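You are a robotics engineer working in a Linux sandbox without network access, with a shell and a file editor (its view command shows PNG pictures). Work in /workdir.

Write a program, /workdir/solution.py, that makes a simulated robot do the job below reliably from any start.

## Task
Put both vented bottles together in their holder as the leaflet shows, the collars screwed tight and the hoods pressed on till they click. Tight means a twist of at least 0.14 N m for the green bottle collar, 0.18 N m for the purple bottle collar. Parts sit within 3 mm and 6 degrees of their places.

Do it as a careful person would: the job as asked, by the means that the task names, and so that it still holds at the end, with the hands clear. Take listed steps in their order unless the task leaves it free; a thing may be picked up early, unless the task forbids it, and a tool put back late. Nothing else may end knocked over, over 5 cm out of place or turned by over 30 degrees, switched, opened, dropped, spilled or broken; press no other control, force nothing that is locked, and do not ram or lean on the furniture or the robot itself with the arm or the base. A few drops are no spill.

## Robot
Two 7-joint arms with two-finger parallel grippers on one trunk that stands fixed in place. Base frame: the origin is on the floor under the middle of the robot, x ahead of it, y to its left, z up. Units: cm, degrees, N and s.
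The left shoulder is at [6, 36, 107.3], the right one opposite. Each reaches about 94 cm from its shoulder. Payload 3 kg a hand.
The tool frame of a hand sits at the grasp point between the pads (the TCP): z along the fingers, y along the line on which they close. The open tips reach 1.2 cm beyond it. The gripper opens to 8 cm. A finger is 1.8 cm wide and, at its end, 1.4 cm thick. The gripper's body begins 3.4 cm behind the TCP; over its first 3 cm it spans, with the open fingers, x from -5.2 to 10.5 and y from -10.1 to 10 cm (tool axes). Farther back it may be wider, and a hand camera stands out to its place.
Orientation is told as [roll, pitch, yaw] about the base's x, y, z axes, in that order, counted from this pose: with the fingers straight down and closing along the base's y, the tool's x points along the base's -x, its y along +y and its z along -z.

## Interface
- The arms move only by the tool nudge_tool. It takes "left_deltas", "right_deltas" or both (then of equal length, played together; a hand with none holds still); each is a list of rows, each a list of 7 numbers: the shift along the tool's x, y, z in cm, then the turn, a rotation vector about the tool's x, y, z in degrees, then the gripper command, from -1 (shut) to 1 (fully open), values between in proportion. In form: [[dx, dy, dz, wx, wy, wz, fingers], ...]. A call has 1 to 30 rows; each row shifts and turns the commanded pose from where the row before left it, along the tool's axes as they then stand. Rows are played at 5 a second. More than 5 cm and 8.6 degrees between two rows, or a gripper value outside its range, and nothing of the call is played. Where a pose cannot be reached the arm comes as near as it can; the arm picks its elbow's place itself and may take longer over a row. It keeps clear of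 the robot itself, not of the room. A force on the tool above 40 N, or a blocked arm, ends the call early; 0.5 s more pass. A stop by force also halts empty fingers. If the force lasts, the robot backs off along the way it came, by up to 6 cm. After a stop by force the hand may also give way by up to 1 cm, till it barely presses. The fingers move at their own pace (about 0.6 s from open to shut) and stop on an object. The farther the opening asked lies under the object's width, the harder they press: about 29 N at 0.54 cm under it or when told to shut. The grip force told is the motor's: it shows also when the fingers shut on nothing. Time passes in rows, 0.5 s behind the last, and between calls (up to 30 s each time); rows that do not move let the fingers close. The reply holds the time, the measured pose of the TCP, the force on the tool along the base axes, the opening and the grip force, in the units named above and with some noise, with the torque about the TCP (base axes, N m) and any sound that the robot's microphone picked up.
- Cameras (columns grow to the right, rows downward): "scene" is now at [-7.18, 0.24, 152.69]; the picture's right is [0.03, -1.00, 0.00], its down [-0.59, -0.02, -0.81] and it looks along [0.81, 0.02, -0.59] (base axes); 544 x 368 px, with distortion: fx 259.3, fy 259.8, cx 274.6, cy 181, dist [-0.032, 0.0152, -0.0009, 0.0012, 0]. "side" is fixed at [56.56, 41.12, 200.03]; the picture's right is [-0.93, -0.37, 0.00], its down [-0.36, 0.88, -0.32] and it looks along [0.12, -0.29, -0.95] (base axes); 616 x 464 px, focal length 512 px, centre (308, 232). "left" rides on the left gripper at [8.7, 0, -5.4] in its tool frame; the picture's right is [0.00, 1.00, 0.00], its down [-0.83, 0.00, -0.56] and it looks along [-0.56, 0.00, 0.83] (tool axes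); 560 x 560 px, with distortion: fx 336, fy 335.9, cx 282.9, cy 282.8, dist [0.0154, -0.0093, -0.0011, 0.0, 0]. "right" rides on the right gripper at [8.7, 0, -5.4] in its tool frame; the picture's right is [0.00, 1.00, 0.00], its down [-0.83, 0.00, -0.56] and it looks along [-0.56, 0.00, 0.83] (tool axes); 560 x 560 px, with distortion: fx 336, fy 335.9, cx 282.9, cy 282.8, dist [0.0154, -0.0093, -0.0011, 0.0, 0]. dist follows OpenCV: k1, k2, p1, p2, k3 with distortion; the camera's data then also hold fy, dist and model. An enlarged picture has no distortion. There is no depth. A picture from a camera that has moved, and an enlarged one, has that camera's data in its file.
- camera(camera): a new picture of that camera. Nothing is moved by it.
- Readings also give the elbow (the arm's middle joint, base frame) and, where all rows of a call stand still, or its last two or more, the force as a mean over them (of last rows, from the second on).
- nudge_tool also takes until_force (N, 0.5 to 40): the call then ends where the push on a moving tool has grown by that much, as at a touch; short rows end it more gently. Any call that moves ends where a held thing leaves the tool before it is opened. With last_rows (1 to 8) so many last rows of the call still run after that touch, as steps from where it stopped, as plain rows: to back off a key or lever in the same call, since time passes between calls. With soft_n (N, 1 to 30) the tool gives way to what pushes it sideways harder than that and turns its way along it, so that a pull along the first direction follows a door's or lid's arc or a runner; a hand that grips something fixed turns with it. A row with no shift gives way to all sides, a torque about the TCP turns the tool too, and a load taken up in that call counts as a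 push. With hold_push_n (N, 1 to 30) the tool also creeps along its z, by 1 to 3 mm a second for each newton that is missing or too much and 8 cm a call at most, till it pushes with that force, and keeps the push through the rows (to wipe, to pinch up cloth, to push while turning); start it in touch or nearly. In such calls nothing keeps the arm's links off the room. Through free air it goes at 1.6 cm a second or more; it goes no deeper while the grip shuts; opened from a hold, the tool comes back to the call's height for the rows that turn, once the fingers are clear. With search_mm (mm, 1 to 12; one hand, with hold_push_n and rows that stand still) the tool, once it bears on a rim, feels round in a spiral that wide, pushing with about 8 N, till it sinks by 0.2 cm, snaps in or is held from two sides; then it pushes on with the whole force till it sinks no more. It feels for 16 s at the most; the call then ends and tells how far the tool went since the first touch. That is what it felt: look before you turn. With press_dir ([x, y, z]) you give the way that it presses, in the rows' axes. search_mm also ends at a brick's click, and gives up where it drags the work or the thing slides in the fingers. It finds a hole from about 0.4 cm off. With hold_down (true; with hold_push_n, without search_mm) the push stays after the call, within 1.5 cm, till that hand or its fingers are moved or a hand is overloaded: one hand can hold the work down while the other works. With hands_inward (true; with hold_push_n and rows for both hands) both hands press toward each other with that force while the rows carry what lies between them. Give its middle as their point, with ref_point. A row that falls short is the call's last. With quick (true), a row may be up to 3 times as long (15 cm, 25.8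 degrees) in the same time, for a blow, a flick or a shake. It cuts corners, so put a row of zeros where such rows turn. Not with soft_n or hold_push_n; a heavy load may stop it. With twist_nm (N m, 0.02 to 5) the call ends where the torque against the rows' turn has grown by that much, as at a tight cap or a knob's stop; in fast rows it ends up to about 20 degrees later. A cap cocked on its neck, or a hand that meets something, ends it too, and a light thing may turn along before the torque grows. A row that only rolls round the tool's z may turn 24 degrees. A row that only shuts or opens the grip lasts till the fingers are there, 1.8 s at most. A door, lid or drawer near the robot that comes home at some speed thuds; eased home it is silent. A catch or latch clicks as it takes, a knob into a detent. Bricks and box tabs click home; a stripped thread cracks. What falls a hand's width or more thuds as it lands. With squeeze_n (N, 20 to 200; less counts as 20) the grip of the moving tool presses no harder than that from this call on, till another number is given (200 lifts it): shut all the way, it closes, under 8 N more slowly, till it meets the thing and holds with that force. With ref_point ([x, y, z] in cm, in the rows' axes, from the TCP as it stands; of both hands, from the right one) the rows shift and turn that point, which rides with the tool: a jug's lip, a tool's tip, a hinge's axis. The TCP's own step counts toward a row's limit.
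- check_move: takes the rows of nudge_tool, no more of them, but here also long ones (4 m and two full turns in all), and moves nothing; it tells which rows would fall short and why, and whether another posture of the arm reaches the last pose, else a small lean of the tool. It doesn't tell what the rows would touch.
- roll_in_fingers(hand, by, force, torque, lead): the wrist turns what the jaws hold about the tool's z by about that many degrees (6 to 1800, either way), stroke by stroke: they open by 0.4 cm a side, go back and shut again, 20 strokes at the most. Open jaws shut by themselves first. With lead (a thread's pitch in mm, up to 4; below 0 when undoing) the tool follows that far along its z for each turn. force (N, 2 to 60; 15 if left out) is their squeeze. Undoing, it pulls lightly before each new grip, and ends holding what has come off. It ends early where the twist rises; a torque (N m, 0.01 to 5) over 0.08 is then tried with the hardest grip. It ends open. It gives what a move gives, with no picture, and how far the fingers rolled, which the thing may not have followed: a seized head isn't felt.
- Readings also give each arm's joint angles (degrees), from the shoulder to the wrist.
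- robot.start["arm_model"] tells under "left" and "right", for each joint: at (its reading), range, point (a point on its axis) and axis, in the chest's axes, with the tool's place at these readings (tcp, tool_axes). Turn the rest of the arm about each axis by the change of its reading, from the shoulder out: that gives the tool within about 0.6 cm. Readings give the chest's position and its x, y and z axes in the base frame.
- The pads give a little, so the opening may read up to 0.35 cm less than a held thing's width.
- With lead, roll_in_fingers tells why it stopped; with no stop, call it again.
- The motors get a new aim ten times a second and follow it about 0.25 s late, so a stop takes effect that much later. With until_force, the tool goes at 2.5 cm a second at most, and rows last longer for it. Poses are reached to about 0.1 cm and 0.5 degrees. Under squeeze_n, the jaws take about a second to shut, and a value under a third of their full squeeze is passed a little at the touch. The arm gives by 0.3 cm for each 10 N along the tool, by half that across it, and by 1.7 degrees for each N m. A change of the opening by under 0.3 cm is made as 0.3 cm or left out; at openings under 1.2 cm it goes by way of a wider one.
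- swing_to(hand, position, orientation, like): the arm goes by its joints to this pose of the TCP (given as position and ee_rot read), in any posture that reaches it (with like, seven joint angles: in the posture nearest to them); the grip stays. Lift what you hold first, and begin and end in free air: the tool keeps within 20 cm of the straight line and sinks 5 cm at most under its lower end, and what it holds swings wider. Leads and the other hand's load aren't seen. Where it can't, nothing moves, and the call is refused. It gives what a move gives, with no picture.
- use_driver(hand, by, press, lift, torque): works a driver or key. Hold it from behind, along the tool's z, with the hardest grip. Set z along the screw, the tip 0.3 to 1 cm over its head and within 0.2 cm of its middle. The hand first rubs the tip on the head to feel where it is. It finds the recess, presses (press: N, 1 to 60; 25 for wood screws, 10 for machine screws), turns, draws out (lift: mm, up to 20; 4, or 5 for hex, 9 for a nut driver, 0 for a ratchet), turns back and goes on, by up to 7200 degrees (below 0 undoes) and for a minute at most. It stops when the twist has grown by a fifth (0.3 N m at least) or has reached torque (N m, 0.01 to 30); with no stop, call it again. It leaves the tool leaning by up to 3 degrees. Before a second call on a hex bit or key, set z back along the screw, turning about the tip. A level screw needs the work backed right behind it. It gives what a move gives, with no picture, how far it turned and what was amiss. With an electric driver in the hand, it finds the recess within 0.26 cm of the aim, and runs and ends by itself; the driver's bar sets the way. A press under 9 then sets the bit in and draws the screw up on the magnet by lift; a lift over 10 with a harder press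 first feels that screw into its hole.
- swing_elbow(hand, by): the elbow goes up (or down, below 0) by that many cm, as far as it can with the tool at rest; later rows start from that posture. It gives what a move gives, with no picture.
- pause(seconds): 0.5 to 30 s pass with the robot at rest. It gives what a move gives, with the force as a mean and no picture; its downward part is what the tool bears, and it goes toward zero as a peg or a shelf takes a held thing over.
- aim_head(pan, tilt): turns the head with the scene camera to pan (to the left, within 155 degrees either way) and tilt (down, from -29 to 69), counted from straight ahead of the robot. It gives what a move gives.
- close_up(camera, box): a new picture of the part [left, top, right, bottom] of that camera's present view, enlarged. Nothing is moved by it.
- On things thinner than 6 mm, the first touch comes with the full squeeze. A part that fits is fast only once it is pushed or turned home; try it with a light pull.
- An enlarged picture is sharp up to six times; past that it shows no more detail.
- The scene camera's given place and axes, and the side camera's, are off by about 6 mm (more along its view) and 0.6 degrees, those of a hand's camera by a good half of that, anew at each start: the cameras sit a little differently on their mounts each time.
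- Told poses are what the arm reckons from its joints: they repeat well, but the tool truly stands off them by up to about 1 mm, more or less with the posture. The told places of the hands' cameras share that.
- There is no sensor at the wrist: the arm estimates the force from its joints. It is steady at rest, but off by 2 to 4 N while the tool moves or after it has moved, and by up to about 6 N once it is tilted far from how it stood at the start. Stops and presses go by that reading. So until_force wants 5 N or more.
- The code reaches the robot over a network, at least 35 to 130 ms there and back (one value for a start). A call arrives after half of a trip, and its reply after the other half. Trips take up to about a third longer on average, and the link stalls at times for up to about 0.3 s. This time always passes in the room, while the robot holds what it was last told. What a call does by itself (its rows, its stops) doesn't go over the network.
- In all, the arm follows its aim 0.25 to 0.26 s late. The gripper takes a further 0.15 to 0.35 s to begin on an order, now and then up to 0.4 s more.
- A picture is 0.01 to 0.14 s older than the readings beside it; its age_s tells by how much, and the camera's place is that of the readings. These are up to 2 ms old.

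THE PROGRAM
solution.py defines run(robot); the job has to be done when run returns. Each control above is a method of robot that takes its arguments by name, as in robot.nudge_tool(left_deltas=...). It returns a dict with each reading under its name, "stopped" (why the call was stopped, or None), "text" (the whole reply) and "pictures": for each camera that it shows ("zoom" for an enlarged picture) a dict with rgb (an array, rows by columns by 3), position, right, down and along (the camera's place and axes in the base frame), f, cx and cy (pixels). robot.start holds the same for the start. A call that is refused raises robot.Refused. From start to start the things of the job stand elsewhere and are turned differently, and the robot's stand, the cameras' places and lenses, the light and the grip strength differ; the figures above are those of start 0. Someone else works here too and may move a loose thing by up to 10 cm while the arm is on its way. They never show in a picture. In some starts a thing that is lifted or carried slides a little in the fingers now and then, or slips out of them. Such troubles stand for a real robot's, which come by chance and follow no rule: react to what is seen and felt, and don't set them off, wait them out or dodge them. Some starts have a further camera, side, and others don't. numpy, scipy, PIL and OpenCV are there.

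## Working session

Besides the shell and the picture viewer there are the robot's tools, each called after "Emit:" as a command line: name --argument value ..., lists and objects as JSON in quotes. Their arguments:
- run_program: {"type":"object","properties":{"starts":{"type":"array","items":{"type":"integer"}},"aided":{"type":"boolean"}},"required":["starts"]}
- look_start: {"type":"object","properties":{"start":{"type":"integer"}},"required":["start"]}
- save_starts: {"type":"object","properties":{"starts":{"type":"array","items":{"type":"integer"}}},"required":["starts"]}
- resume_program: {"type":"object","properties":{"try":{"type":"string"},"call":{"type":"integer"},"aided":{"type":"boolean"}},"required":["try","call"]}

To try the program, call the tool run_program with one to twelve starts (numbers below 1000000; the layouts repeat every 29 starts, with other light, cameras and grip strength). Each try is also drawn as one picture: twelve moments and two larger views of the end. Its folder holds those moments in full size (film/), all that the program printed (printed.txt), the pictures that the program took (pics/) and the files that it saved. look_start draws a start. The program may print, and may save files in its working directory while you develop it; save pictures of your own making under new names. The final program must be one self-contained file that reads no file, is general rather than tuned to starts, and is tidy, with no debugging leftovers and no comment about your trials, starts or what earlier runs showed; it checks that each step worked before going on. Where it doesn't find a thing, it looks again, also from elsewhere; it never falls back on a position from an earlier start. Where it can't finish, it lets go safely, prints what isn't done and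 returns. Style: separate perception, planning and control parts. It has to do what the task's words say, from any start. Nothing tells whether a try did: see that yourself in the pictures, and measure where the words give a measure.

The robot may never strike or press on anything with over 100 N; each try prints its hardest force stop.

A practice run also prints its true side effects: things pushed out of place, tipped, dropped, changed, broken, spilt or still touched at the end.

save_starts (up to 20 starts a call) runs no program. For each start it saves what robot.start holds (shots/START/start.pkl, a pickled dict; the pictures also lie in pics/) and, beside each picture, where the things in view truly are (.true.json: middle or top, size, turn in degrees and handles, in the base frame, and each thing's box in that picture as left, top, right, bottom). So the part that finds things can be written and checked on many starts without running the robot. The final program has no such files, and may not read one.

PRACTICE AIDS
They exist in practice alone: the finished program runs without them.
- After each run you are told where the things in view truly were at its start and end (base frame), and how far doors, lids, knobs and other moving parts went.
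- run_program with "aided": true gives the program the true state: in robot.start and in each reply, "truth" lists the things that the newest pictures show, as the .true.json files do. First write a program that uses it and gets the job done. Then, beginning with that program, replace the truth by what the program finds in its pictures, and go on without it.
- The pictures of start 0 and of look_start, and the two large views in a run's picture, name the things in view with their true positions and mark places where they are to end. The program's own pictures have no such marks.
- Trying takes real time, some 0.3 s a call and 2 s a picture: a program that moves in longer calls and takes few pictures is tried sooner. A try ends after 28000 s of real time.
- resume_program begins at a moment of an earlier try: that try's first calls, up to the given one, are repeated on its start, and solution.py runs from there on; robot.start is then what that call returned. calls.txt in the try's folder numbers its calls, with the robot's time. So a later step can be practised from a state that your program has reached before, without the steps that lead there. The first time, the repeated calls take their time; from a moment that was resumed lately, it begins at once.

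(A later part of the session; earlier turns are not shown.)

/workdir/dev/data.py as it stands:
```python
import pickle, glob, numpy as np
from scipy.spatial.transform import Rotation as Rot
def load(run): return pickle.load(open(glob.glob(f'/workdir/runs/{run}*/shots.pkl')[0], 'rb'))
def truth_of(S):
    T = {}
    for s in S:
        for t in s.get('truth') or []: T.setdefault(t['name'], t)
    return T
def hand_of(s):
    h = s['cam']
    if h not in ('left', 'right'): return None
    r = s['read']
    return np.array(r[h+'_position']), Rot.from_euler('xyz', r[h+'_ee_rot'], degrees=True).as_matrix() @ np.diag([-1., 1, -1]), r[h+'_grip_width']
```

```bash
cd /workdir && cat src/d_plan.py
```

```text
# ----------------------------------------------------------------------------
# Planning
# ----------------------------------------------------------------------------

FINGERS_DOWN = np.diag([-1.0, 1.0, -1.0])
CAMERA = np.array([8.7, 0.0, -5.4])
CAMERA_SIGHT = np.array([-0.56, 0.0, 0.83])
YAWS = np.arange(-85, 101, 5)
LEANS = (15, 20, 25, 30, 35)
ROOM = 1.1
FINGERTIP = np.array([0.7, 0.0, 1.2])
FINGER_BOXES = [((-0.9, 0.9), (0, 1.4), (-0.8, 1.2)), ((-1.1, 1.1), (0.5, 2.8), (-3.4, -1.8))]
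HAND_BOXES = [((-1.9, 1.9), (-10.1, 10.1), (-4.4, -3.4)), ((-3.2, 3.2), (-10.2, 10.2), (-9.0, -5.5)),
              ((-5.2, -3.0), (-1.5, 1.5), (-8.2, -4.6)), ((3.0, 9.6), (-1.4, 1.4), (-7.5, -4.8)),
              ((9.6, 10.7), (-1.4, 1.4), (-7.5, -6.6)), ((-4.5, 4.5), (-3.0, 3.0), (-17.0, -10.0))]

Screwing = namedtuple("Screwing", "steady held turner axes angle lift")


def attitude(yaw, lean):
    """Tool axes with the fingers leaning outward by lean, in the direction yaw."""
    return Rotation.from_euler("yz", [-lean, yaw], degrees=True).as_matrix() @ FINGERS_DOWN


def tool_at(pad, axes):
    """The tool's pose with the middle of its pads at a point."""
    return Body(None, pad - axes @ PAD, axes)


def shifted(pose, shift):
    return Body(pose.shape, pose.place + shift, pose.axes)


def heading(pose):
    """The level direction in which a leaning hand points."""
    return unit(np.cross(pose.axes[:, 1], UP))


def backed(pose, distance):
    return shifted(pose, -distance * heading(pose))


def beside(bottle, height, axes):
    """The pose at which the fingertips just reach round a bottle at this height."""
    return backed(Body(None, [*bottle.at(height - bottle.place[2])[:2], height], axes), 0.8)


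def way_in(pose):
    """The poses by which a level hand comes from in front of the counter to just before this one."""
    return [shifted(backed(pose, 22), 2.0 * UP), shifted(backed(pose, 11), 1.0 * UP), backed(pose, 5)]


def raised_to(pose, height):
    return shifted(pose, max(height - pose.place[2], 0) * UP)


def box_points(x, y, z, step=1.2):
    """Points over a box."""
    axes = [np.linspace(low, high, 2 + int((high - low) / step)) for low, high in (x, y, z)]
    points = np.stack(np.meshgrid(*axes), -1).reshape(-1, 3)
    return points[np.any((points == points.min(0)) | (points == points.max(0)), 1)]


def hand_boxes(opening):
    """The boxes that hold the fingers and the rest of the hand, as ranges along the tool's axes."""
    fingers = [(x, tuple(sorted(side * (opening / 2 + edge) for edge in y)), z)
               for x, y, z in FINGER_BOXES for side in (1, -1)]
    return fingers + HAND_BOXES


def hand_points(opening):
    """Points over the hand, in tool axes."""
    return np.vstack([box_points(*box, step=1.8 if box[2][0] < -4 else 0.8) for box in hand_boxes(opening)])


def hand_distances(points, pose, opening):
    """How far points lie from a hand at this pose."""
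    local = pose.local(points)
    ranges = np.array(hand_boxes(opening))
    return np.min([np.linalg.norm(local - np.clip(local, *box.T), axis=-1) for box in ranges], 0)


def outside(sideways, above):
    """Distance from a solid, given the distances beyond its side and above its top."""
    return np.hypot(np.maximum(sideways, 0), np.maximum(above, 0)) + np.minimum(np.maximum(sideways, above), 0)


def distances(points, body):
    """How far points lie from a body."""
    local = body.local(points)
    found = []
    for piece in body.shape.pieces:
        if isinstance(piece, Plate):
            beyond = piece.beyond(local)
            found += [outside(np.abs(beyond + 0.25) - 0.3, local[..., 2] - piece.height - 0.1),
                      outside(beyond, local[..., 2] - RACK_FLOOR)]
        else:
            q = local - piece.at
            found.append(outside(np.hypot(q[..., 0], q[..., 1]) - np.interp(q[..., 2], piece.levels, piece.girths),
                                 np.maximum(q[..., 2] - piece.height, -q[..., 2])))
    return np.min(found, 0)


def spare_reach(shoulder, pose):
    """How much farther the arm could stretch at this pose of the tool."""
    way = pose.place - 20.7 * pose.axis - shoulder
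    along = way @ pose.axis
    return 71.9 - np.hypot(along, np.linalg.norm(way - along * pose.axis) - 8.8)


def in_reach(shoulder, pose):
    """The pose, with the fingers leaning away from the shoulder as far as the reach asks."""
    pivot = unit(np.cross(pose.place - shoulder, UP))
    for lean in range(0, 31, 2):
        leaning = pose.swung(turned(np.radians(lean) * pivot), pose.place)
        if spare_reach(shoulder, leaning) > 0.7:
            break
    return leaning


class Planner:
    """Chooses attitudes of the hand that are in reach and clear of the things in the world."""

    def __init__(self, world):
        self.world = world

    def merits(self, arm, poses, opening, obstacles, rise=0.0):
        """How good each pose is, if the hand has to rise this far from it; it can't be used where this is below 0."""
        world = self.world
        points = np.array([pose.world(hand_points(opening)) for pose in poses])
        height = points[..., 2] - world.counter
        room = np.min([height] + [distances(points, body) for body in obstacles], (0, 2))
        behind = np.zeros(len(poses))
        for rack in (kit.rack for kit in world.kits if kit.rack is not None):
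            local = rack.local(points)
            past = np.where(np.abs(local[..., 0]) < 20, local[..., 1] - 8.5 - height / 2.5, -1)
            behind = np.maximum(behind, past.max(1))
        reach = np.array([spare_reach(arm.shoulder, shifted(pose, rise * UP)) for pose in poses])
        askew = arm.sign * np.array([bearing(heading(pose)) - bearing(pose.place - arm.shoulder) for pose in poses])
        comfort = np.minimum(room, 0.5) * 4 + np.minimum(room, 2.0) + np.minimum(reach, 3.0) / 2 - np.abs(askew) / 100
        return np.where((room > 0.1) & (reach > 0.7) & (askew < 112), np.maximum(comfort + 3 - behind, 0.01), -1.0)

    def grips(self, arm, part, body, lean, touched):
        """For every yaw, the pose that holds a part standing as body does, and its merit."""
        tip = swing(UP, body.axis)
        poses = [tool_at(body.at(part.hold), tip @ attitude(yaw, lean)) for yaw in YAWS]
        return poses, self.merits(arm, poses, part.width + ROOM, self.world.bodies(*touched), part.clear + 1.0)

    def pick(self, arms, part):
        """The arm and the pose with which to take a part, such that it can also be set in its place."""
        world, best = self.world, (0.0, None, None)
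        under = world.stack(part.kit) if np.linalg.norm(part.body.place - world.seat(part).place) < 3 else []
        for arm in arms:
            for lean in LEANS:
                poses, at_pick = self.grips(arm, part, part.body, lean, [part.body, *under])
                _, at_seat = self.grips(arm, part, world.seat(part), lean, [part.body, *world.stack(part.kit)])
                if min(at_pick.max(), at_seat.max()) > 0:
                    merit = at_pick.max() + at_seat.max() - abs(lean - 20) / 25
                    merit += 3 * (arm.shoulder[1] * (part.body.place[1] - world.holder.place[1]) > 0)
                    best = max(best, (merit, arm, poses[at_pick.argmax()]), key=first_of)
        if best[1] is None:
            raise Trouble(f"no hand can take the {part.name}")
        return best[1:]

    def put(self, arm, part, goal, touched):
        """The pose that brings a held part to stand as goal does."""
        upright = swing(part.body.axis, goal.axis) @ arm.pose.axes
        facing = bearing(-upright[:, 0])
        poses = [self.bring(arm.pose, part, goal, turned(np.radians(yaw - facing) * goal.axis) @ upright) for yaw in YAWS]
        merits = self.merits(arm, poses, part.width + ROOM, self.world.bodies(part.body, *touched), part.clear)
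        if merits.max() < 0:
            raise Trouble(f"the {part.name} can't be set down as it is held")
        return poses[merits.argmax()]

    @staticmethod
    def bring(tool, part, goal, axes):
        """The pose near these axes that brings a held part to stand as goal does."""
        turn = axes @ tool.axes.T
        turn = swing(turn @ part.body.axis, goal.axis) @ turn
        return Body(None, goal.place + turn @ (tool.place - part.body.place), turn @ tool.axes)

    def turning_grips(self, arm, collar, lean, lift):
        """For every yaw, the pose that holds a collar on its raised bottle, and its merit."""
        kit = collar.kit
        poses = [tool_at(kit.turning_point() + lift * UP, attitude(yaw, lean)) for yaw in YAWS]
        return poses, self.merits(arm, poses, collar.width + ROOM, self.world.bodies(*self.world.stack(kit)), 2.2 - lift)

    @staticmethod
    def best_stroke(poses, merits):
        """Of the clockwise strokes through these poses, the best one's merit, first pose and angle."""
        best = (0.0, None, 0)
        for first in np.flatnonzero(merits > 0):
            for last in range(max(first - 16, 0), first - 2):
                angle = YAWS[first] - YAWS[last]
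                worst = merits[last:first + 1].min()
                if worst > 0 and worst + np.log(angle) > best[0]:
                    best = (worst + np.log(angle), poses[first], angle)
        return best

    def steadying_grips(self, arm, kit, lift):
        """The poses, with their merits, that hold a kit's raised bottle from the front."""
        bottle, stack, grips = kit.bottle.body, self.world.stack(kit), []
        obstacles = self.world.bodies(*stack) + [shifted(body, lift * UP) for body in stack]
        opening = 2 * (bottle.shape.radius + ROOM)
        height = self.world.counter + min(CUP_FLOOR + lift + bottle.shape.height - 2.9, 9.7)
        for yaw in range(-45, 66, 5):
            if arm.sign * (yaw - bearing(bottle.place - arm.shoulder)) > 57:
                continue
            for lean in (74, 69, 65):
                pose = beside(bottle, height, attitude(yaw, lean))
                merit = self.merits(arm, [backed(pose, back) for back in (0, 3, 7, 11)], opening, obstacles).min()
                if merit > 0:
                    grips.append((merit, pose))
                    break
        return grips

    def screwing(self, arms, collar, failed):
        """How one hand steadies a bottle while the other turns its collar, other than in the ways that failed.

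        The bottle is raised a little in its cup only if the hands have no room otherwise.
        """
        kit, options = collar.kit, []
        hand = hand_points(collar.width + ROOM)
        for lift in (0.0, 2.2):
            for steady, turner in (arms, arms[::-1]):
                shunned = [heading(plan.held) for plan in failed if plan.steady is steady and plan.lift == lift]
                holds = [(merit, held) for merit, held in self.steadying_grips(steady, kit, lift)
                         if all(angle_between(heading(held), way) > 7 for way in shunned)]
                for lean in range(0, 21, 5):
                    poses, merits = self.turning_grips(turner, collar, lean, lift)
                    points = np.array([pose.world(hand) for pose in poses])[merits > 0]
                    for held_merit, held in holds if len(points) else ():
                        room = np.zeros(len(poses))
                        room[merits > 0] = hand_distances(points, held, 2 * kit.bottle.shape.radius).min(1)
                        merit, first, angle = self.best_stroke(poses, (room > 0.5) * (merits + 3 * np.minimum(room, 1.2)))
                        if merit > 0:
                            options.append((merit + held_merit, Screwing(steady, held, turner, first.axes, angle, lift)))
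            if options:
                return max(options, key=first_of)[1]
        if failed:
            return failed[0]
        raise Trouble(f"the hands have no room to tighten the {collar.name}")

    def pressing(self, arms, hood):
        """The arm and the pose at which its shut fingertips touch the top of a hood."""
        top, options = hood.body.at(hood.shape.height), []
        obstacles = self.world.bodies(*self.world.stack(hood.kit))
        for arm in arms:
            for lean in (5, 10, *LEANS):
                poses = [Body(None, top - axes @ FINGERTIP, axes) for axes in (attitude(yaw, lean) for yaw in YAWS)]
                merits = self.merits(arm, [shifted(pose, -UP) for pose in poses], 0.0, obstacles)
                if merits.max() > 0:
                    options.append((merits.max() - lean / 15 + 2 * arm.working, arm, poses[merits.argmax()]))
        if not options:
            raise Trouble(f"no hand can press the {hood.name}")
        return max(options, key=first_of)[1:]

    def viewpoint(self, arm, target, yaw, lean, distance, lowest):
        """A pose in reach, no lower than lowest, from which the hand's camera faces a point."""
        for more in range(0, 40, 5):
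            axes = attitude(yaw, lean + more)
            sight = axes @ CAMERA_SIGHT
            place = target - distance * sight - axes @ CAMERA
            pose = raised_to(Body(None, place, axes), lowest)
            if spare_reach(arm.shoulder, pose) > 1.5:
                return pose
        raise Trouble("a place to look from is out of reach")
```

```bash
cd /workdir && cat src/e_act.py
```

```text
# ----------------------------------------------------------------------------
# Control
# ----------------------------------------------------------------------------

THREAD = 1000
TEAT_SQUASH = 0.895


class Link:
    """The robot's latest readings and the clicks that it has heard."""

    def __init__(self, robot):
        self.robot, self.readings, self.clicks = robot, robot.start, 0

    def nudge(self, **arguments):
        try:
            self.readings = self.robot.nudge_tool(**arguments)
        except self.robot.Refused as refusal:
            raise Trouble(f"a move was refused: {refusal}") from refusal
        self.clicks += any(line.startswith("heard") and "snap" in line for line in self.readings["text"].splitlines())
        return self.readings


class Arm:
    """One arm with its gripper and camera."""

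    def __init__(self, link, side):
        self.link, self.side = link, side
        self.sign = 1 if side == "left" else -1
        start = link.readings
        self.mount = Mount(start["pictures"][side])
        chest = np.array(start["chest axes"], float).T
        self.shoulder = np.array(start["chest position"]) + chest @ start["arm_model"][side]["point"][0]
        self.fingers = 1.0
        self.load = None
        self.working = False

    def reading(self, name):
        return np.array(self.link.readings[f"{self.side}_{name}"], float)

    @property
    def pose(self):
        axes = Rotation.from_euler("xyz", self.reading("ee_rot"), degrees=True).as_matrix() @ FINGERS_DOWN
        return Body(None, self.reading("position"), axes)

    @property
    def opening(self):
        return float(self.reading("grip_width"))

    def play(self, rows, **options):
        """Plays rows of shift and turn with the fingers as they are; returns why it stopped, if it did."""
        before = self.pose
        rows = [[*map(float, row), self.fingers] for row in rows]
        reply = self.link.nudge(**{f"{self.side}_deltas": rows}, **options)
        if self.load is not None:
            self.load.body = self.load.body.carried(before, self.pose)
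        if "out of reach" in reply["text"]:
            raise Trouble("a pose was out of reach")
        return reply["stopped"]

    def move(self, *poses, step=4.0, **options):
        """Goes through the poses in straight lines; returns why it stopped, if it did."""
        rows, now = [], self.pose
        for pose in poses:
            turn = Rotation.from_matrix(now.axes.T @ pose.axes).as_rotvec()
            count = int(max(np.linalg.norm(pose.place - now.place) / step, np.degrees(np.linalg.norm(turn)) / 8)) + 1
            for i in range(count):
                axes = now.axes @ turned(turn * i / count)
                rows.append([*((pose.place - now.place) @ axes / count), *np.degrees(turn / count)])
            now = pose
        for first in range(0, len(rows), 30):
            stopped = self.play(rows[first:first + 30], **options)
            if stopped:
                return stopped
        return None

    def go(self, *poses, within=0.3, **options):
        """Goes through the poses and ends within this distance of the last."""
        goal = poses[-1]
        for _ in range(5):
            stopped = self.move(*poses, **options)
            self.check_load()
            if stopped and "held thing" not in stopped:
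                raise Trouble(f"the {self.side} hand met something")
            now = self.pose
            askew = Rotation.from_matrix(now.axes.T @ goal.axes).magnitude()
            if max(np.linalg.norm(now.place - goal.place), 8 * askew) < within:
                return
            poses = [raised_to(goal, now.place[2]), goal] if stopped else [goal]
        if np.linalg.norm(now.place - goal.place) > within + 0.3:
            raise Trouble(f"the {self.side} hand does not get there")

    def rest(self):
        self.play(np.zeros((2, 6)))

    def holds(self, part):
        return self.reading("gripper_force") > 0.9 and 0.5 * part.width < self.opening < part.width + 0.4

    def check_load(self):
        part = self.load
        if part is not None and not self.holds(part):
            self.rest()
            if not self.holds(part):
                self.load = None
                raise Lost(f"the {part.name} slipped out of the fingers")

    def open_to(self, width, **options):
        self.fingers = float(np.clip(width / 4 - 1, -1, 1))
        self.play(np.zeros((1, 6)), **options)

    def pinch(self, width):
        """Shuts the fingers on a soft thing to this width and waits till they hold it steadily."""
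        self.open_to(width, squeeze_n=200)
        calm = 0
        for _ in range(12):
            self.rest()
            calm = calm + 1 if abs(self.opening - width) < 0.15 and self.reading("gripper_force") < 8 else 0
            if calm == 2:
                return
        raise Trouble(f"the {self.side} fingers do not come to rest")

    def twist(self, point):
        """The torque on the tool about the upright through a point."""
        lever = (self.pose.place - point) / 100
        return self.reading("ft_torque")[2] + np.cross(lever, self.reading("wrist_force"))[2]

    def look(self):
        picture = self.link.robot.camera(camera=self.side)["pictures"][self.side]
        return View(picture, self.mount, (self.pose, self.opening))


class Job:
    """Carries out the leaflet's steps."""

    def __init__(self, robot):
        self.world = World()
        self.planner = Planner(self.world)
        self.link = Link(robot)
        self.arms = [Arm(self.link, "left"), Arm(self.link, "right")]

    # Getting about

    def travel_height(self, arm):
        """The tool's height at which it and its load pass over everything."""
        if arm.load is None:
            return self.world.top() + 2.8
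        hangs = max(arm.pose.place[2] - arm.load.body.place[2], 1.3)
        return self.world.top(arm.load.body) + 2.0 + hangs

    def pass_over(self, arm, pose, **options):
        """Goes up and over everything to a pose, or to above it if it is low."""
        height = self.travel_height(arm)
        arm.go(*(in_reach(arm.shoulder, raised_to(end, height)) for end in (arm.pose, pose)), **options)

    def travel(self, arm, pose, **options):
        """Passes over to a pose once the other arm has made way."""
        for other in self.arms:
            if other is not arm and other.working:
                self.park(other)
        arm.working = True
        self.pass_over(arm, pose, **options)

    def resting_pose(self, arm):
        return Body(None, [48, 38 * arm.sign, self.world.counter + 27], attitude(0, 15))

    def park(self, arm):
        self.pass_over(arm, self.resting_pose(arm), within=1.0)
        arm.working = False

    def look_from(self, arm, target, yaw, lean, distance):
        pose = self.planner.viewpoint(arm, np.array(target, float), yaw, lean, distance, self.travel_height(arm))
        self.travel(arm, pose, within=0.2)
        return arm.look()

    # Finding things

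    def survey(self):
        """Finds the parts, racks and holder, and how each hand's camera sits."""
        world = self.world
        for arm in self.arms:
            views = [self.look_from(arm, (73, 24 * arm.sign, world.counter + 5), 0, 0, 34)]
            found = self.find_loose(views)
            marks = [part.body for part in found if part.kind in ("teat", "collar", "hood")]
            if len(marks) < 2:
                continue
            middle = np.mean([body.place for body in marks], 0) + 4 * UP
            for yaw, lean in ((-55, 5), (-15, 28), (45, 15), (10, -12)):
                views.append(self.look_from(arm, middle, yaw * arm.sign, lean, 31))
            world.counter += calibrate(marks, views, world.bodies(*marks)).moved[-1]
            self.find_loose(views)
            for kit in world.kits:
                if kit.vent in found or kit.rack is None and kit.vent.body is not None:
                    world.find_rack(kit, views)
            world.find_holder(views)

    def find_loose(self, views):
        """Notes the loose parts that the views show well and that lie on their side; returns them."""
        found = []
        for part in sorted(self.world.parts, key=lambda part: part.kind in ("bottle", "vent")):
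            body, quality = self.world.find_standing(part, views)
            if quality > GOOD and body.place[1] * views[0].place[1] > 0:
                part.body = body
                found.append(part)
        return found

    def search(self, arm, near, found):
        """Looks at a place and then all over the counter till found(view) holds."""
        z = self.world.counter + 4
        spots = [(*near[:2], z)] + [(75, y * arm.sign, z) for y in (8, 30)]
        for spot in spots:
            for yaw, lean in ((-20, 5), (25, 10)):
                if found(self.look_from(arm, spot, yaw * arm.sign, lean, 32)):
                    return True
        return False

    def find_part(self, arm, part):
        def found(view):
            body, quality = self.world.find_standing(part, [view])
            if quality > GOOD:
                part.body = body
            return quality > GOOD

        near = np.array([73, 20 * arm.sign]) if part.body is None else part.body.place
        part.body = None
        if not self.search(arm, near, found):
            raise Trouble(f"the {part.name} is not to be found")

    def find_holder(self, arm):
        near = np.array([75, 0]) if self.world.holder is None else self.world.holder.place
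        if not self.search(arm, near, lambda view: self.world.find_holder([view])):
            raise Trouble("the holder is not to be found")

    # Taking and setting down

    def take(self, part):
        """Grips a part where it stands and lifts it; returns the arm."""
        world = self.world
        arm, pose = self.planner.pick(self.arms, part)
        back = -0.4 * max(self.travel_height(arm) - pose.place[2] - 8, 0) * unit(-pose.axes[:, 0] * [1, 1, 0])
        arm.fingers = min((part.width + ROOM) / 4 - 1, 1)
        self.travel(arm, shifted(pose, back), within=0.2)
        over = part.shape.height - part.hold + 2.5
        for lift in (over, 0.0, 0.0):
            old = part.body
            if not world.see_again(part, arm.look()):
                raise Trouble(f"the {part.name} has been moved")
            pose = tool_at(part.body.at(part.hold), pose.axes)
            if np.linalg.norm(part.body.place - old.place) > 0.5:
                raise Trouble(f"the {part.name} has shifted")
            if np.linalg.norm(arm.pose.place - pose.place) < 0.12:
                break
            goal = shifted(pose, lift * UP)
            arm.go(raised_to(goal, arm.pose.place[2]), goal, within=0.1, step=2.0, until_force=10)
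        self.grip(arm, part)
        part.body = Body(part.held_shape, part.body.place, part.body.axes)
        arm.load = part
        arm.go(shifted(arm.pose, (part.clear + 0.8 if part.kind == "vent" else 2.0) * UP), step=1.5)
        return arm

    def grip(self, arm, part):
        if part.kind == "teat":
            arm.pinch(TEAT_SQUASH * part.width)
        else:
            arm.open_to(0, squeeze_n=60 if part.kind == "collar" else 25)
        if not arm.holds(part):
            raise Trouble(f"the fingers did not shut on the {part.name}")

    def let_go(self, arm, part):
        arm.load = None
        arm.open_to(part.width + ROOM)
        part.body = part.body.reshaped(part.shape)

    def see_seat(self, part, view):
        if part.kind == "bottle":
            return self.world.see_holder(view)
        return self.world.see_stack(part.kit, view)

    def lower(self, arm, pose):
        """Goes straight down to a pose and a little past it till the load bears; returns how far short it ends."""
        for force in (6, 9):
            stopped = arm.move(shifted(pose, -0.25 * UP), step=0.3, until_force=force)
            short = arm.pose.place[2] - pose.place[2]
            if not stopped or short < 0.3:
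                break
        return short

    def set_in(self, arm, part):
        """Carries a held part over its place, lines it up by sight and sets it in."""
        world, planner = self.world, self.planner
        hover = (part.clear + 1.0) * UP
        pose = None
        for _ in range(7):
            if pose is None:
                pose = planner.put(arm, part, world.seat(part), world.stack(part.kit))
                self.travel(arm, shifted(pose, hover), within=0.2)
            view = arm.look()
            if not world.see_held(part, view):
                raise Trouble(f"the {part.name} does not show in the hand")
            if not self.see_seat(part, view):
                self.find_holder(arm)
                pose = None
                continue
            pose = planner.bring(arm.pose, part, world.seat(part), pose.axes)
            goal = shifted(pose, hover)
            if np.linalg.norm(arm.pose.place - goal.place) > 0.5:
                arm.go(raised_to(goal, arm.pose.place[2]), goal, within=0.1, step=2.0)
                continue
            near = shifted(pose, min(part.clear + 0.4, 3.3 if part.kind == "bottle" else 1.7) * UP)
            arm.go(raised_to(near, arm.pose.place[2]), within=0.1)
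            short = np.inf if arm.move(near, step=1.0, until_force=8) else self.lower(arm, pose)
            print("   short %.2f" % short, arm.reading("wrist_force"))
            if short < 0.4:
                return
            arm.go(goal, within=0.1, step=1.5)
        raise Trouble(f"the {part.name} does not go in")

    def check_seated(self, arm, part):
        """Backs off from a part that has been let go and sees that it sits in its place."""
        arm.go(shifted(arm.pose, 3.0 * UP), within=0.2, step=2.0)
        aside, high, tilt = self.world.see_seated(part, arm.look())
        print("   seated", part.name, "aside %.2f high %.2f tilt %.1f" % (aside, high, tilt))
        part.placed = aside < 0.45 and abs(high) < (0.3 if part.fast else 0.6) and tilt < 6
        if not part.placed:
            raise Trouble(f"the {part.name} does not sit in its place")

    def place(self, part):
        """Takes a part, sets it in its place and sees that it sits there."""
        arm = self.take(part)
        clicks = self.link.clicks
        self.set_in(arm, part)
        self.let_go(arm, part)
        part.fast = part.kind != "collar" and (part.kind != "hood" or self.link.clicks > clicks)
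        self.check_seated(arm, part)

    # Screwing and pressing

    def press_home(self, hood):
        """Presses on a hood with the shut fingertips till it clicks."""
        arm, pose = self.planner.pressing(self.arms, hood)
        self.travel(arm, pose, within=0.2)
        arm.open_to(0, squeeze_n=20)
        arm.go(shifted(pose, 0.5 * UP), within=0.1, step=1.5, until_force=10)
        clicks, idle = self.link.clicks, arm.reading("wrist_force")[2]
        for row in range(12):
            arm.play([[*(-0.25 * UP @ arm.pose.axes), 0, 0, 0]])
            print("   press %.2f" % (arm.pose.place[2] - pose.place[2]), arm.reading("wrist_force"), self.link.clicks - clicks)
            if self.link.clicks > clicks or arm.reading("wrist_force")[2] - idle > 31:
                break
        hood.fast = self.link.clicks > clicks
        arm.go(shifted(pose, 1.0 * UP), step=1.0)
        arm.open_to(hood.width + ROOM)
        self.check_seated(arm, hood)
        if not hood.fast:
            raise Trouble(f"the {hood.name} has not clicked")

    def centre_on(self, arm, collar, axes, lift):
        """Lines up the open hand by sight with a collar on its bottle, this high above the grip."""
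        for _ in range(2):
            if not self.world.see_collar(collar, arm.look()):
                raise Trouble(f"the {collar.name} is not where it was")
            goal = tool_at(collar.kit.turning_point() + lift * UP, axes)
            if np.linalg.norm(arm.pose.place - goal.place) > 0.1:
                arm.go(raised_to(goal, arm.pose.place[2]), goal, within=0.1, step=1.5, until_force=10)

    @contextmanager
    def raising(self, plan, collar):
        """The turning hand holds a bottle raised by its collar; afterwards it sets it down and opens."""
        arm = plan.turner
        lowest = arm.pose.place[2]
        try:
            if plan.lift:
                self.grip(arm, collar)
                arm.go(shifted(arm.pose, plan.lift * UP), within=0.1, step=1.0)
            yield
        finally:
            if plan.lift and arm.holds(collar):
                self.lower(arm, shifted(arm.pose, (lowest - arm.pose.place[2]) * UP))
            arm.open_to(collar.width + ROOM)

    @contextmanager
    def steadying(self, plan, bottle):
        """The steadying hand comes in from the front and holds a bottle; afterwards it leaves the same way."""
        arm, held = plan.steady, beside(bottle.body, plan.held.place[2], plan.held.axes)
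        wide = 2 * (bottle.shape.radius + ROOM)
        try:
            arm.fingers = wide / 4 - 1
            arm.go(*way_in(held), within=0.2)
            arm.go(held, within=0.1, step=1.5, until_force=8)
            arm.open_to(0, squeeze_n=25)
            if abs(arm.opening - 2 * bottle.shape.radius) > 0.6:
                raise Trouble(f"the fingers did not shut on the {bottle.name}")
            yield
        finally:
            arm.open_to(wide)
            behind = [pose for pose in way_in(held)[::-1] if (pose.place - arm.pose.place) @ heading(held) < 0]
            arm.go(*behind, self.resting_pose(arm), within=1.0, step=3.0)

    def stroke(self, plan, kit, angle):
        """Turns the gripped collar clockwise, at most by this angle; returns the twist that it then takes."""
        arm, point = plan.turner, kit.turning_point()
        first, slack = arm.pose, (arm.twist(point), plan.steady.twist(point))
        down = -UP @ first.axes
        creeping, twist = 0, 0.0
        while (left := angle - (bearing(heading(first)) - bearing(heading(arm.pose)))) > 1 and twist < kit.tight + 0.15:
            turn, count = (min(left, 1.5), 1) if creeping else (left, int(left / 5) + 1)
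            rows = [[0, 0, 0, *(down * turn / count)]] * count + [np.zeros(6)] * 2
            options = {} if creeping else {"twist_nm": kit.tight + 0.1}
            stopped = arm.play(rows, ref_point=PAD.tolist(), **options)
            twists = np.array([arm.twist(point), plan.steady.twist(point)]) - slack
            twist = (twists[0] - twists[1]) / 2
            print("   stroke %.1f of %.1f" % (turn, left), twists, plan.steady.reading("wrist_force"), bool(stopped))
            creeping = 4 if stopped or twist > kit.tight / 2 else max(creeping - 1, 0)
        return twist

    def wind_down(self, plan, collar):
        """Turns a collar down its thread, stroke by stroke, till it is tight."""
        arm, kit = plan.turner, collar.kit
        start = arm.pose
        for _ in range(THREAD // plan.angle + 1):
            arm.go(start, within=0.15, step=2.0)
            arm.open_to(0, squeeze_n=22)
            if abs(arm.opening - collar.width) > 0.5:
                raise Trouble(f"the fingers did not shut on the {collar.name}")
            if self.stroke(plan, kit, plan.angle) >= kit.tight + 0.15:
                return
            arm.open_to(collar.width + ROOM)
        raise Trouble(f"the {collar.name} does not get tight")

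    def screw(self, collar):
        """Screws a collar tight with one hand while the other holds its bottle."""
        kit = collar.kit
        plan = self.planner.screwing(self.arms, collar, kit.tried)
        kit.tried.append(plan)
        arm = plan.turner
        print("plan", plan.steady.side, "%.0f" % bearing(heading(plan.held)), "turn %.0f" % bearing(heading(Body(None, UP, plan.axes))), plan.angle, plan.lift)
        arm.fingers = (collar.width + ROOM) / 4 - 1
        self.travel(arm, tool_at(kit.turning_point(), plan.axes), within=0.2)
        self.centre_on(arm, collar, plan.axes, 2.2)
        self.centre_on(arm, collar, plan.axes, 0.0)
        with self.raising(plan, collar), self.steadying(plan, kit.bottle):
            arm.open_to(collar.width + ROOM)
            self.wind_down(plan, collar)
        collar.fast = True
        collar.seat -= SCREWED_DOWN
        self.check_seated(arm, collar)

    # The whole job

    def next_step(self):
        """The first of the leaflet's steps that is not done, and its part."""
        for parts in zip(*(kit.parts for kit in self.world.kits)):
            for part in parts:
                if not part.placed:
                    return self.place, part
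                if not part.fast:
                    return self.screw if part.kind == "collar" else self.press_home, part
        return None

    def recover(self, part):
        arm = next(arm for arm in self.arms if arm.working)
        if arm.load is not None:
            raise Trouble("still holding")
        arm.open_to(max(part.width + ROOM, arm.opening))
        self.travel(arm, arm.pose)
        if not part.placed:
            self.find_part(arm, part)

    def work(self):
        troubles = 0
        while (step := self.next_step()) and troubles < 3:
            action, part = step
            try:
                action(part)
            except Trouble as trouble:
                print("Trouble:", trouble)
                troubles += 1
                self.recover(part)
        for arm in self.arms:
            if arm.working:
                self.park(arm)


def run(robot):
    try:
        job = Job(robot)
        job.survey()
        job.work()
    except Trouble as trouble:
        print("Not done:", trouble)
```

```bash
cd /workdir && cat dev/tail.py dev/mk.sh dev/ed.py dev/resume.py dev/rp.py dev/x16.py; ls runs | tail -30; ls dev
```

```text
# ---- development harness ----
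import pickle, time, traceback
np.set_printoptions(precision=2, suppress=True, linewidth=170)
TRUE_NAMES = {'green bottle': 'tall vented bottle', 'green vent': 'wide vent tube', 'green teat': 'wide latex teat', 'green collar': 'green bottle collar', 'green hood': 'green teat hood',
              'purple bottle': 'short vented bottle', 'purple vent': 'narrow vent tube', 'purple teat': 'narrow latex teat', 'purple collar': 'purple bottle collar', 'purple hood': 'purple teat hood'}
DEV = dict(truth={}, n=0, log=open('trace.txt', 'w'), pics=0, job=None, states={})
def trace(*a): print(*a, file=DEV['log'], flush=True)
class Spy:
    def __init__(s, robot): s.r = robot; s.start = robot.start; s.Refused = robot.Refused; s.note(robot.start)
    def note(s, r):
        job = DEV['job']; held = [TRUE_NAMES[a.load.name] for a in job.arms if a.load] if job else []
        for t in r.get('truth') or []:
            old = DEV['truth'].get(t['name']); DEV['truth'][t['name']] = t
            if old and 'tilt' in t and t['name'] != 'carrot chunk' and t['name'] not in held + DEV.get('held', []) and (np.linalg.norm(np.subtract(old['centre'], t['centre'])) > 0.9 or abs(old.get('tilt', 0)-t['tilt']) > 8):
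                print('   TRUTH %d %s %s -> %s tilt %g yaw %g->%g' % (DEV['n'], t['name'], old['centre'], t['centre'], t['tilt'], old.get('yaw', 0), t.get('yaw', 0)))
        if r.get('truth'): DEV['held'] = held
    def __getattr__(s, name):
        def call(**k):
            DEV['n'] += 1
            r = getattr(s.r, name)(**k); s.note(r)
            if name == 'nudge_tool':
                h = 'left' if 'left_deltas' in k else 'right'
                notes = [l[:140] for l in r['text'].split('\n') if l and not l.startswith(('left_', 'right_', 'time_s', 'chest', 'head', 'left joints', 'right joints', 'stopped', 'stops so far'))]
                trace(DEV['n'], h[0], len(k[h+'_deltas']), {a: b for a, b in k.items() if a[-6:] != 'deltas' and a not in ('press_dir', 'ref_point')} or '', r[h+'_position'], np.round(r[h+'_ee_rot']), 'F', r[h+'_wrist_force'], 'Tz', r[h+'_ft_torque'][2], 'w', r[h+'_grip_width'], r[h+'_gripper_force'], 'STOP '+r['stopped'][:90] if r['stopped'] else '', *notes)
            else: trace(DEV['n'], name, k)
            return r
        return call
def true_err(name, body):
    t = DEV['truth'].get(TRUE_NAMES.get(name, name))
    if t is None or body is None: return ''
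    hgt = max(t['size']) if 'vent' in name or 'bottle' in name[-6:] else t['size'][2]
    return 'err %s tilt %.1f/%g' % (body.at(body.shape.height/2) - t['centre'], body.tilt, t['tilt'])
_best_fit = best_fit
_refit = refit
def refit(*a, **k):
    b, q = _refit(*a, **k); DEV['q'] = q; return b, q
def best_fit(guesses, views, *a, **k):
    b, q = _best_fit(guesses, views, *a, **k); DEV['q'] = q; return b, q
def spy_on(cls, name, show):
    f = getattr(cls, name)
    def g(*a, **k):
        t = time.process_time(); r = f(*a, **k); trace('    ', name, show(r, *a), 'q %.2f' % DEV.get('q', 0), '%.1fs' % (time.process_time()-t)); return r
    setattr(cls, name, g)
for n in ('see_again', 'see_held'): spy_on(World, n, lambda r, w, p, *a: '%s %s %s' % (p.name, r, true_err(p.name, p.body)))
spy_on(World, 'see_collar', lambda r, w, p, *a: '%s %s %s' % (r, true_err(p.name, p.body), yaws(p)))
spy_on(World, 'see_stack', lambda r, w, k, *a: '%s %s' % (r, true_err(k.bottle.name, k.bottle.body)))
for n in ('see_holder', 'find_holder'): spy_on(World, n, lambda r, w, *a: '%s %s' % (r, true_err('twin bottle holder', w.holder)))
spy_on(World, 'find_standing', lambda r, w, p, *a: '%s %.2f %s' % (p.name, r[1], true_err(p.name, r[0]) if r[1] > 0.3 else ''))
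def yaws(p):
    T = DEV['truth']; return 'yaw %g bottle %g z %s' % (T[TRUE_NAMES[p.name]]['yaw'], T[TRUE_NAMES[p.kit.bottle.name]]['yaw'], T[TRUE_NAMES[p.name]]['foot_top_z'][0]) if TRUE_NAMES[p.name] in T else ''
spy_on(World, 'see_seated', lambda r, w, p, *a: '%s %s %s %s' % (p.name, np.array(r), true_err(p.name, p.body), yaws(p)))
_look = Arm.look
def look(self):
    v = _look(self); job = DEV['job']; DEV['pics'] += 1
    DEV['states'][DEV['n']] = dict(side=self.side, rgb=cv2.imencode('.png', v.rgb)[1], cam=dict(position=v.told_place, right=v.told_axes[:,0], down=v.told_axes[:,1], along=v.told_axes[:,2], f=v.focal[0], fy=v.focal[1], cx=v.centre[0]+PIXEL_ORIGIN, cy=v.centre[1]+PIXEL_ORIGIN, dist=v.dist),
        hand=(v.hand[0].place, v.hand[0].axes, v.hand[1]), truth=dict(DEV['truth']), state=snapshot(job))
    return v
Arm.look = look
def snapshot(job):
    w = job.world; f = lambda b: None if b is None else (b.place.copy(), b.axes.copy())
    return dict(counter=w.counter, holder=f(w.holder), racks=[f(k.rack) for k in w.kits], parts=[(f(p.body), p.placed, p.body is not None and p.body.shape is not p.shape, p.seat, p.fast) for p in w.parts],
                arms=[(a.mount.offset.copy(), a.mount.white.copy(), a.fingers, a.load and w.parts.index(a.load)) for a in job.arms])
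_init = Job.__init__
def init(self, robot): _init(self, robot); DEV['job'] = self
Job.__init__ = init
_print = print
def print(*a, **k):
    if 'file' not in k: _print('#', *a, file=DEV['log'], flush=True)
    if 'file' in k or not str(a[0]).startswith('  ') or 'TRUTH' in str(a[0]): _print(*a, **k)
_run = run
def run(robot):
    t = time.time()
    try: _run(Spy(robot))
    finally:
        pickle.dump(DEV['states'], open('looks.pkl', 'wb')); _print('calls', DEV['n'], 'pics', DEV['pics'], 'real %.0f cpu %.0f' % (time.time()-t, time.process_time()))
#!/bin/bash
cd /workdir; cat src/[a-e]_*.py > solution.py
[ "$1" = final ] || cat dev/tail.py $@ >> solution.py
python -m py_compile solution.py && wc -l solution.py
A, B, C, D, E, T = 'src/a_head.py', 'src/b_model.py', 'src/c_see.py', 'src/d_plan.py', 'src/e_act.py', 'dev/tail.py'
def sub(f, a, b, n=1):
    s = open(f).read(); assert s.count(a) >= 1, (f, a); open(f, 'w').write(s.replace(a, b) if n == 0 else s.replace(a, b, n))
def span(f, a, b, new):
    s = open(f).read(); i = s.index(a); j = len(s) if b is None else s.index(b, i + 1); open(f, 'w').write(s[:i] + new + s[j:])
"""python dev/resume.py RUN N [python code run before the work]: builds solution.py to go on from look N of RUN."""
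import sys, pickle, glob, base64, os
L = pickle.load(open(glob.glob(f'/workdir/runs/{sys.argv[1]}*/looks.pkl')[0], 'rb'))[int(sys.argv[2])]
blob = base64.b64encode(pickle.dumps((L['state'], L['side'], L['hand']))).decode()
open('/workdir/dev/r.py', 'w').write('''

def _run(robot):
    st, side, hand = pickle.loads(__import__('base64').b64decode(%r))
    r = robot.pause(seconds=0.5)
    grey = dict(rgb=np.full((40, 40, 3), 100) + np.arange(40)[:, None, None])
    robot.start = dict(r, pictures=dict(left=grey, right=grey), arm_model=dict(left=dict(point=[[6, 36, 0]]), right=dict(point=[[6, -36, 0]])))
    job = Job(robot); w = job.world; w.counter = st['counter']
    f = lambda sh, b: None if b is None else Body(sh, *b)
    w.holder = f(HOLDER, st['holder'])
    for k, b in zip(w.kits, st['racks']): k.rack = f(k.rack_shape, b)
    for p, (b, placed, held, seat, *fast) in zip(w.parts, st['parts']):
        p.body = f(p.held_shape if held else p.shape, b); p.placed = placed; p.seat = seat; p.fast = fast[0] if fast else placed and p.kind != 'collar'
    for a, s in zip(job.arms, st['arms']):
        a.mount.offset, a.mount.white, a.fingers = s[0].copy(), s[1], s[2]; a.load = None if s[3] is None else w.parts[s[3]]; a.working = a.side == side
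    P = {p.name: p for p in w.parts}; L, R = job.arms; arm = job.arms[side == 'right']
    %s
    job.work()
''' % (blob, '\n    '.join(sys.argv[3:])))
os.system('/workdir/dev/mk.sh dev/r.py')
exec(open('/workdir/dev/lib.py').read())
TRUE_NAMES = {'green bottle': 'tall vented bottle', 'green vent': 'wide vent tube', 'green teat': 'wide latex teat', 'green collar': 'green bottle collar', 'green hood': 'green teat hood',
              'purple bottle': 'short vented bottle', 'purple vent': 'narrow vent tube', 'purple teat': 'narrow latex teat', 'purple collar': 'purple bottle collar', 'purple hood': 'purple teat hood'}
_c = {}
def looks(run):
    if run not in _c: _c[run] = pickle.load(open(glob.glob(f'/workdir/runs/{run}*/looks.pkl')[0], 'rb'))
    return _c[run]
def restore(run, n):
    L = looks(run)[n]; st = L['state']; w = World(); w.counter = st['counter']
    f = lambda sh, b: None if b is None else Body(sh, *b)
    w.holder = f(HOLDER, st['holder'])
    for k, r in zip(w.kits, st['racks']): k.rack = f(k.rack_shape, r)
    for p, (b, placed, held, seat, *_) in zip(w.parts, st['parts']): p.body = f(p.held_shape if held else p.shape, b); p.placed = placed; p.seat = seat
    pic = dict(L['cam'], rgb=cv2.imdecode(L['rgb'], 1)); m = Mount(pic); a = st['arms'][L['side'] == 'right']; m.offset, m.white = a[0].copy(), a[1]
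    v = View(pic, m, (Body(None, *L['hand'][:2]), L['hand'][2])); v.load = None if a[3] is None else w.parts[a[3]]; v.truth = L['truth']
    return w, v, {p.name: p for p in w.parts}
def err(v, p):
    t = v.truth[TRUE_NAMES[p.name]]; return '%s err %s tilt %.1f/%g' % (p.name, p.body.at(p.shape.height/2)-t['centre'], p.body.tilt, t['tilt'])
def pic(w, v, bodies=None, k=1.5, found=False):
    O = [Outline(b, v, w.bodies(b)) for b in (w.bodies() if bodies is None else bodies)]
    return draw(v, O, k)
if __name__ == '__main__' and len(sys.argv) > 2 and sys.argv[0].endswith('rp.py'):
    ims = []
    for n in sys.argv[3:]:
        w, v, P = restore(sys.argv[1], int(n)); im = pic(w, v); cv2.putText(im, n, (5, 30), 0, 1, (255, 0, 0), 2); ims.append(im)
    save(ims, min(len(ims), 3 if int(sys.argv[2]) > 450 else 4), int(sys.argv[2]))

_stroke, _wind = Job.stroke, Job.wind_down
def stroke(self, plan, kit, angle):
    r = _stroke(self, plan, kit, angle); T = DEV['truth']; c, b = T[TRUE_NAMES[kit.collar.name]], T[TRUE_NAMES[kit.bottle.name]]
    DEV['zs'].append('%d:%.1f' % (DEV['rel'](), c['foot_top_z'][0] - b['foot_top_z'][1])); return r
def wind_down(self, plan, collar):
    kit = collar.kit; R, L = plan.turner, plan.steady; DEV['zs'] = []; acc = [0, None]
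    def rel():
        T = DEV['truth']; a = (T[TRUE_NAMES[collar.name]]['yaw'] - T[TRUE_NAMES[kit.bottle.name]]['yaw'])
        if acc[1] is not None: acc[0] += (acc[1] - a + 180) % 360 - 180
        acc[1] = a; return acc[0]
    DEV['rel'] = rel; rel(); pad = R.pose.world(PAD); _wind(self, plan, collar)
    _print('LOCK', kit.colour, rel(), *DEV['zs'])
    def turn(a):
        R.play([[0, 0, 0, *(-UP @ R.pose.axes * a)]] + [np.zeros(6)]*2, ref_point=PAD.tolist())
        return '%d %.2f' % (rel(), (R.reading('ft_torque')[2] - L.reading('ft_torque')[2])/2)
    for name, dz in (('push', -0.25), ('pull', 0.25), ('undo', 0)):
        R.open_to(collar.width + ROOM); R.go(tool_at(pad, yawed(-10 - 30*(name == 'undo')) @ plan.axes), within=0.15); R.open_to(0, squeeze_n=40)
        R.play([[*(dz * UP @ R.pose.axes), 0, 0, 0]] + [np.zeros(6)]*2); o = []
        for _ in range(14):
            o.append(turn(3 if dz else -3))
            if abs(float(o[-1].split()[1])) > (0.35 if dz else 0.6): break
        _print('  ', name, 'F%.0f' % (R.reading('wrist_force')[2] - L.reading('wrist_force')[2]), ' | '.join(o))
Job.stroke, Job.wind_down = stroke, wind_down
def _run(robot):
    job = Job(robot); job.survey(); k = job.world.kits[1]
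    x = DEV['truth']['twin bottle holder']['centre'][0]
    variant = {75.0: 0, 76.9: 0, 73.3: 0, 78.8: 1, 78.1: 1, 74.4: 1, 78.6: 2, 76.6: 2, 70.1: 2}.get(x, 2)
    _print('variant', variant)
    for p in [k.bottle] + [k.vent, k.teat][:variant] + [k.collar]:
        try: job.place(p)
        except Trouble as t: _print(t); p.placed = True
    job.screw(k.collar)
036_start5
037_start5
038_start5
039_start5
040_start5
041_start5
042_start0
042_start1
042_start10
042_start11
042_start13
042_start2
042_start3
042_start4
042_start6
042_start7
042_start8
042_start9
043_start5
044_start10
045_start0
045_start1
045_start10
045_start2
045_start3
045_start4
045_start5
045_start6
045_start7
045_start8
base.py
data.py
e1.py
e10.py
e11.py
e12.py
e2.py
e3.py
e4.py
e5.py
e6.py
e7.py
e8.py
e9.py
ed.py
lib.py
mk.sh
out
p.sh
r.py
rect.py
resume.py
rp.py
sheet.py
src_022
src_043
t1.py
t10.py
t11.py
t12.py
t13.py
t14.py
t15.py
t16.py
t17.py
t18.py
t19.py
t2.py
t3.py
t4.py
t5.py
t6.py
t7.py
t8.py
t9.py
tail.py
x1.py
x10.py
x11.py
x12.py
x13.py
x14.py
x15.py
x16.py
x2.py
x3.py
x4.py
x5.py
x6.py
x7.py
x8.py
x9.py
x9h.py
```

View /workdir/start0/pics/000_scene.png

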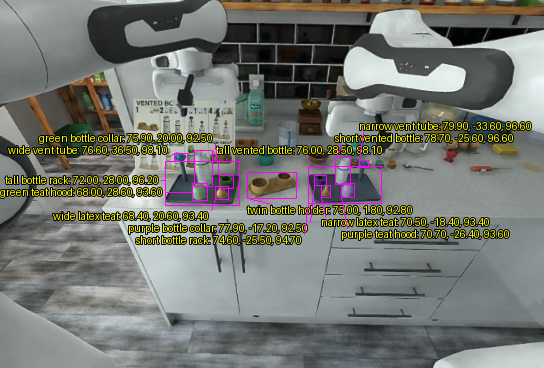

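View /workdir/start0/pics/000_side.png

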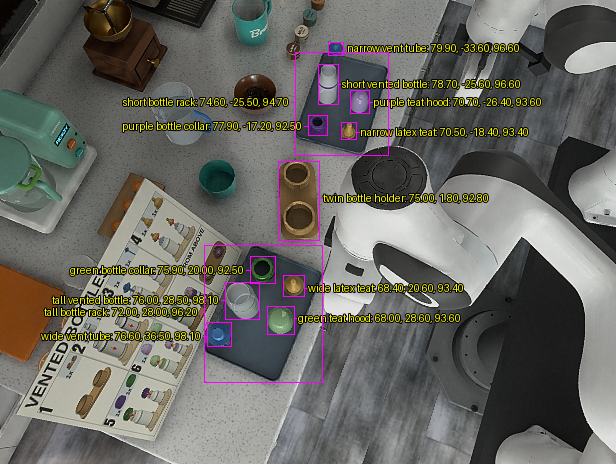

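```bash
cd /workdir && ls dev/out | head -50; ls runs | head -12; ls runs/001*/pics | head -30; cat dev/lib.py dev/t16.py dev/t18.py
```

```text
s.png
s2.png
scenes_a.png
scenes_b.png
002_start0
003_start0
004_start1
005_start1
006_start1
007_start1
008_start1
009_start1
010_start1
011_start1
012_start1
013_start1
import sys, glob, os
sys.path.insert(0, '/workdir/dev')
from data import *
for f in sorted(glob.glob('/workdir/src/[a-d]_*.py')): exec(compile(open(f).read(), f, 'exec'))
np.set_printoptions(precision=2, suppress=True, linewidth=170)
def draw(view, outlines, k=2, box=None):
    im = cv2.resize(view.rgb, None, fx=k, fy=k, interpolation=cv2.INTER_CUBIC)
    for o in outlines:
        for p, b, w in zip(o.pixels(), o.border, o.weights):
            cv2.circle(im, tuple(np.round(((p+0.5)*k-0.5)*8).astype(int)), 8, (255, 0, 0) if b else (255, 255, 0), -1, cv2.LINE_AA, 3)
    cs, _ = cv2.findContours(cv2.resize(view.blind, None, fx=k, fy=k, interpolation=0), cv2.RETR_LIST, cv2.CHAIN_APPROX_SIMPLE)
    cv2.drawContours(im, cs, -1, (0, 255, 255), 1)
    if box is not None: im = im[int(box[1]*k):int(box[3]*k), int(box[0]*k):int(box[2]*k)]
    return im[::-1, ::-1].copy() if view.hand is not None else im
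def save(ims, n, size=None, name='s'):
    from sheet import sheet
    cv2.imwrite(f'/workdir/dev/out/{name}.png', sheet(ims, n, size)[:, :, ::-1])
NAMES = {'left': dict(bottle='tall vented bottle', vent='wide vent tube', teat='wide latex teat', collar='green bottle collar', hood='green teat hood', rack='tall bottle rack'),
         'right': dict(bottle='short vented bottle', vent='narrow vent tube', teat='narrow latex teat', collar='purple bottle collar', hood='purple teat hood', rack='short bottle rack')}
def true_body(shape, t):
    return Body(shape, [*t['centre'][:2], t['foot_top_z'][0]], yawed(t['yaw']))
exec(open('/workdir/dev/t14.py').read().split("if __name__")[0])
for a, sg in zip(arms, (1, -1)): a.sign = sg
for s in range(15):
    w, h = world(s); P = Planner(w); out = '%d %s %g' % (s, h['centre'][:2], h['yaw']); t = time.time()
    for k in w.kits:
        if k.colour == 'green': k.collar.body = w.seat(k.collar); k.collar.placed = True
        try: p = P.screwing(arms, k.collar, [])
        except Trouble: out += ' FAIL'; continue
        first = tool_at(k.turning_point() + p.lift*UP, p.axes)
        room = [hand_distances(first.swung(yawed(-a), k.turning_point()).world(hand_points(k.collar.width+ROOM)), p.held, 2*k.bottle.shape.radius).min() for a in (0, p.angle/2, p.angle)]
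        r2 = min(distances(p.held.world(hand_points(2*k.bottle.shape.radius+2.2)), b).min() for b in w.bodies(*w.stack(k))+[shifted(b, p.lift*UP) for b in w.stack(k)])
        out += ' | lift %.1f hold %s %s r%.1f turn %s %d room %s' % (p.lift, p.steady.side, yl(p.held), r2, yl(first), p.angle, np.round(room, 1))
    print(out, '%.1fs' % (time.time()-t), flush=True)
exec(open('/workdir/dev/rp.py').read())
from types import SimpleNamespace as NS
L = NS(side='left', sign=1, shoulder=np.array([6,36,107.3]))
for s in (8, 4, 3):
    run=f'045_start{s}/'; _c[run] = pickle.load(open(f'/workdir/runs/{run}looks.pkl','rb'))
    n = sorted(_c[run])[-5 if s != 8 else -2]
    w, v, P = restore(run, n); pl = Planner(w); part = P['green collar']; part.placed = False
    print(s, n, part.body.place, w.kits[1].rack.place, bearing(w.kits[1].rack.axes[:,0]))
    names = {id(p.body): p.name for p in w.parts}; names[id(w.holder)] = 'holder'
    for lean in (0, 5, 10, 15, 20, 30):
        poses, m = pl.grips(L, part, part.body, lean, [part.body]); _, m2 = pl.grips(L, part, w.seat(part), lean, [part.body, *w.stack(part.kit)])
        o = []
        for yaw, p in list(zip(YAWS, poses))[::3]:
            pts = p.world(hand_points(part.width + ROOM)); d = [(distances(pts, b).min(), names.get(id(b), 'rack')) for b in w.bodies(part.body)] + [(pts[:,2].min()-w.counter, 'ctr')]
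            d = min(d); o.append('%d:%.1f%s' % (yaw, d[0], d[1].split()[-1][:3]))
        print(lean, '%.1f %.1f' % (m.max(), m2.max()), 'reach %.1f' % max(spare_reach(L.shoulder, shifted(p, 5.8*UP)) for p in poses), *o)ls: cannot access 'runs/001*/pics': No such file or directory
```

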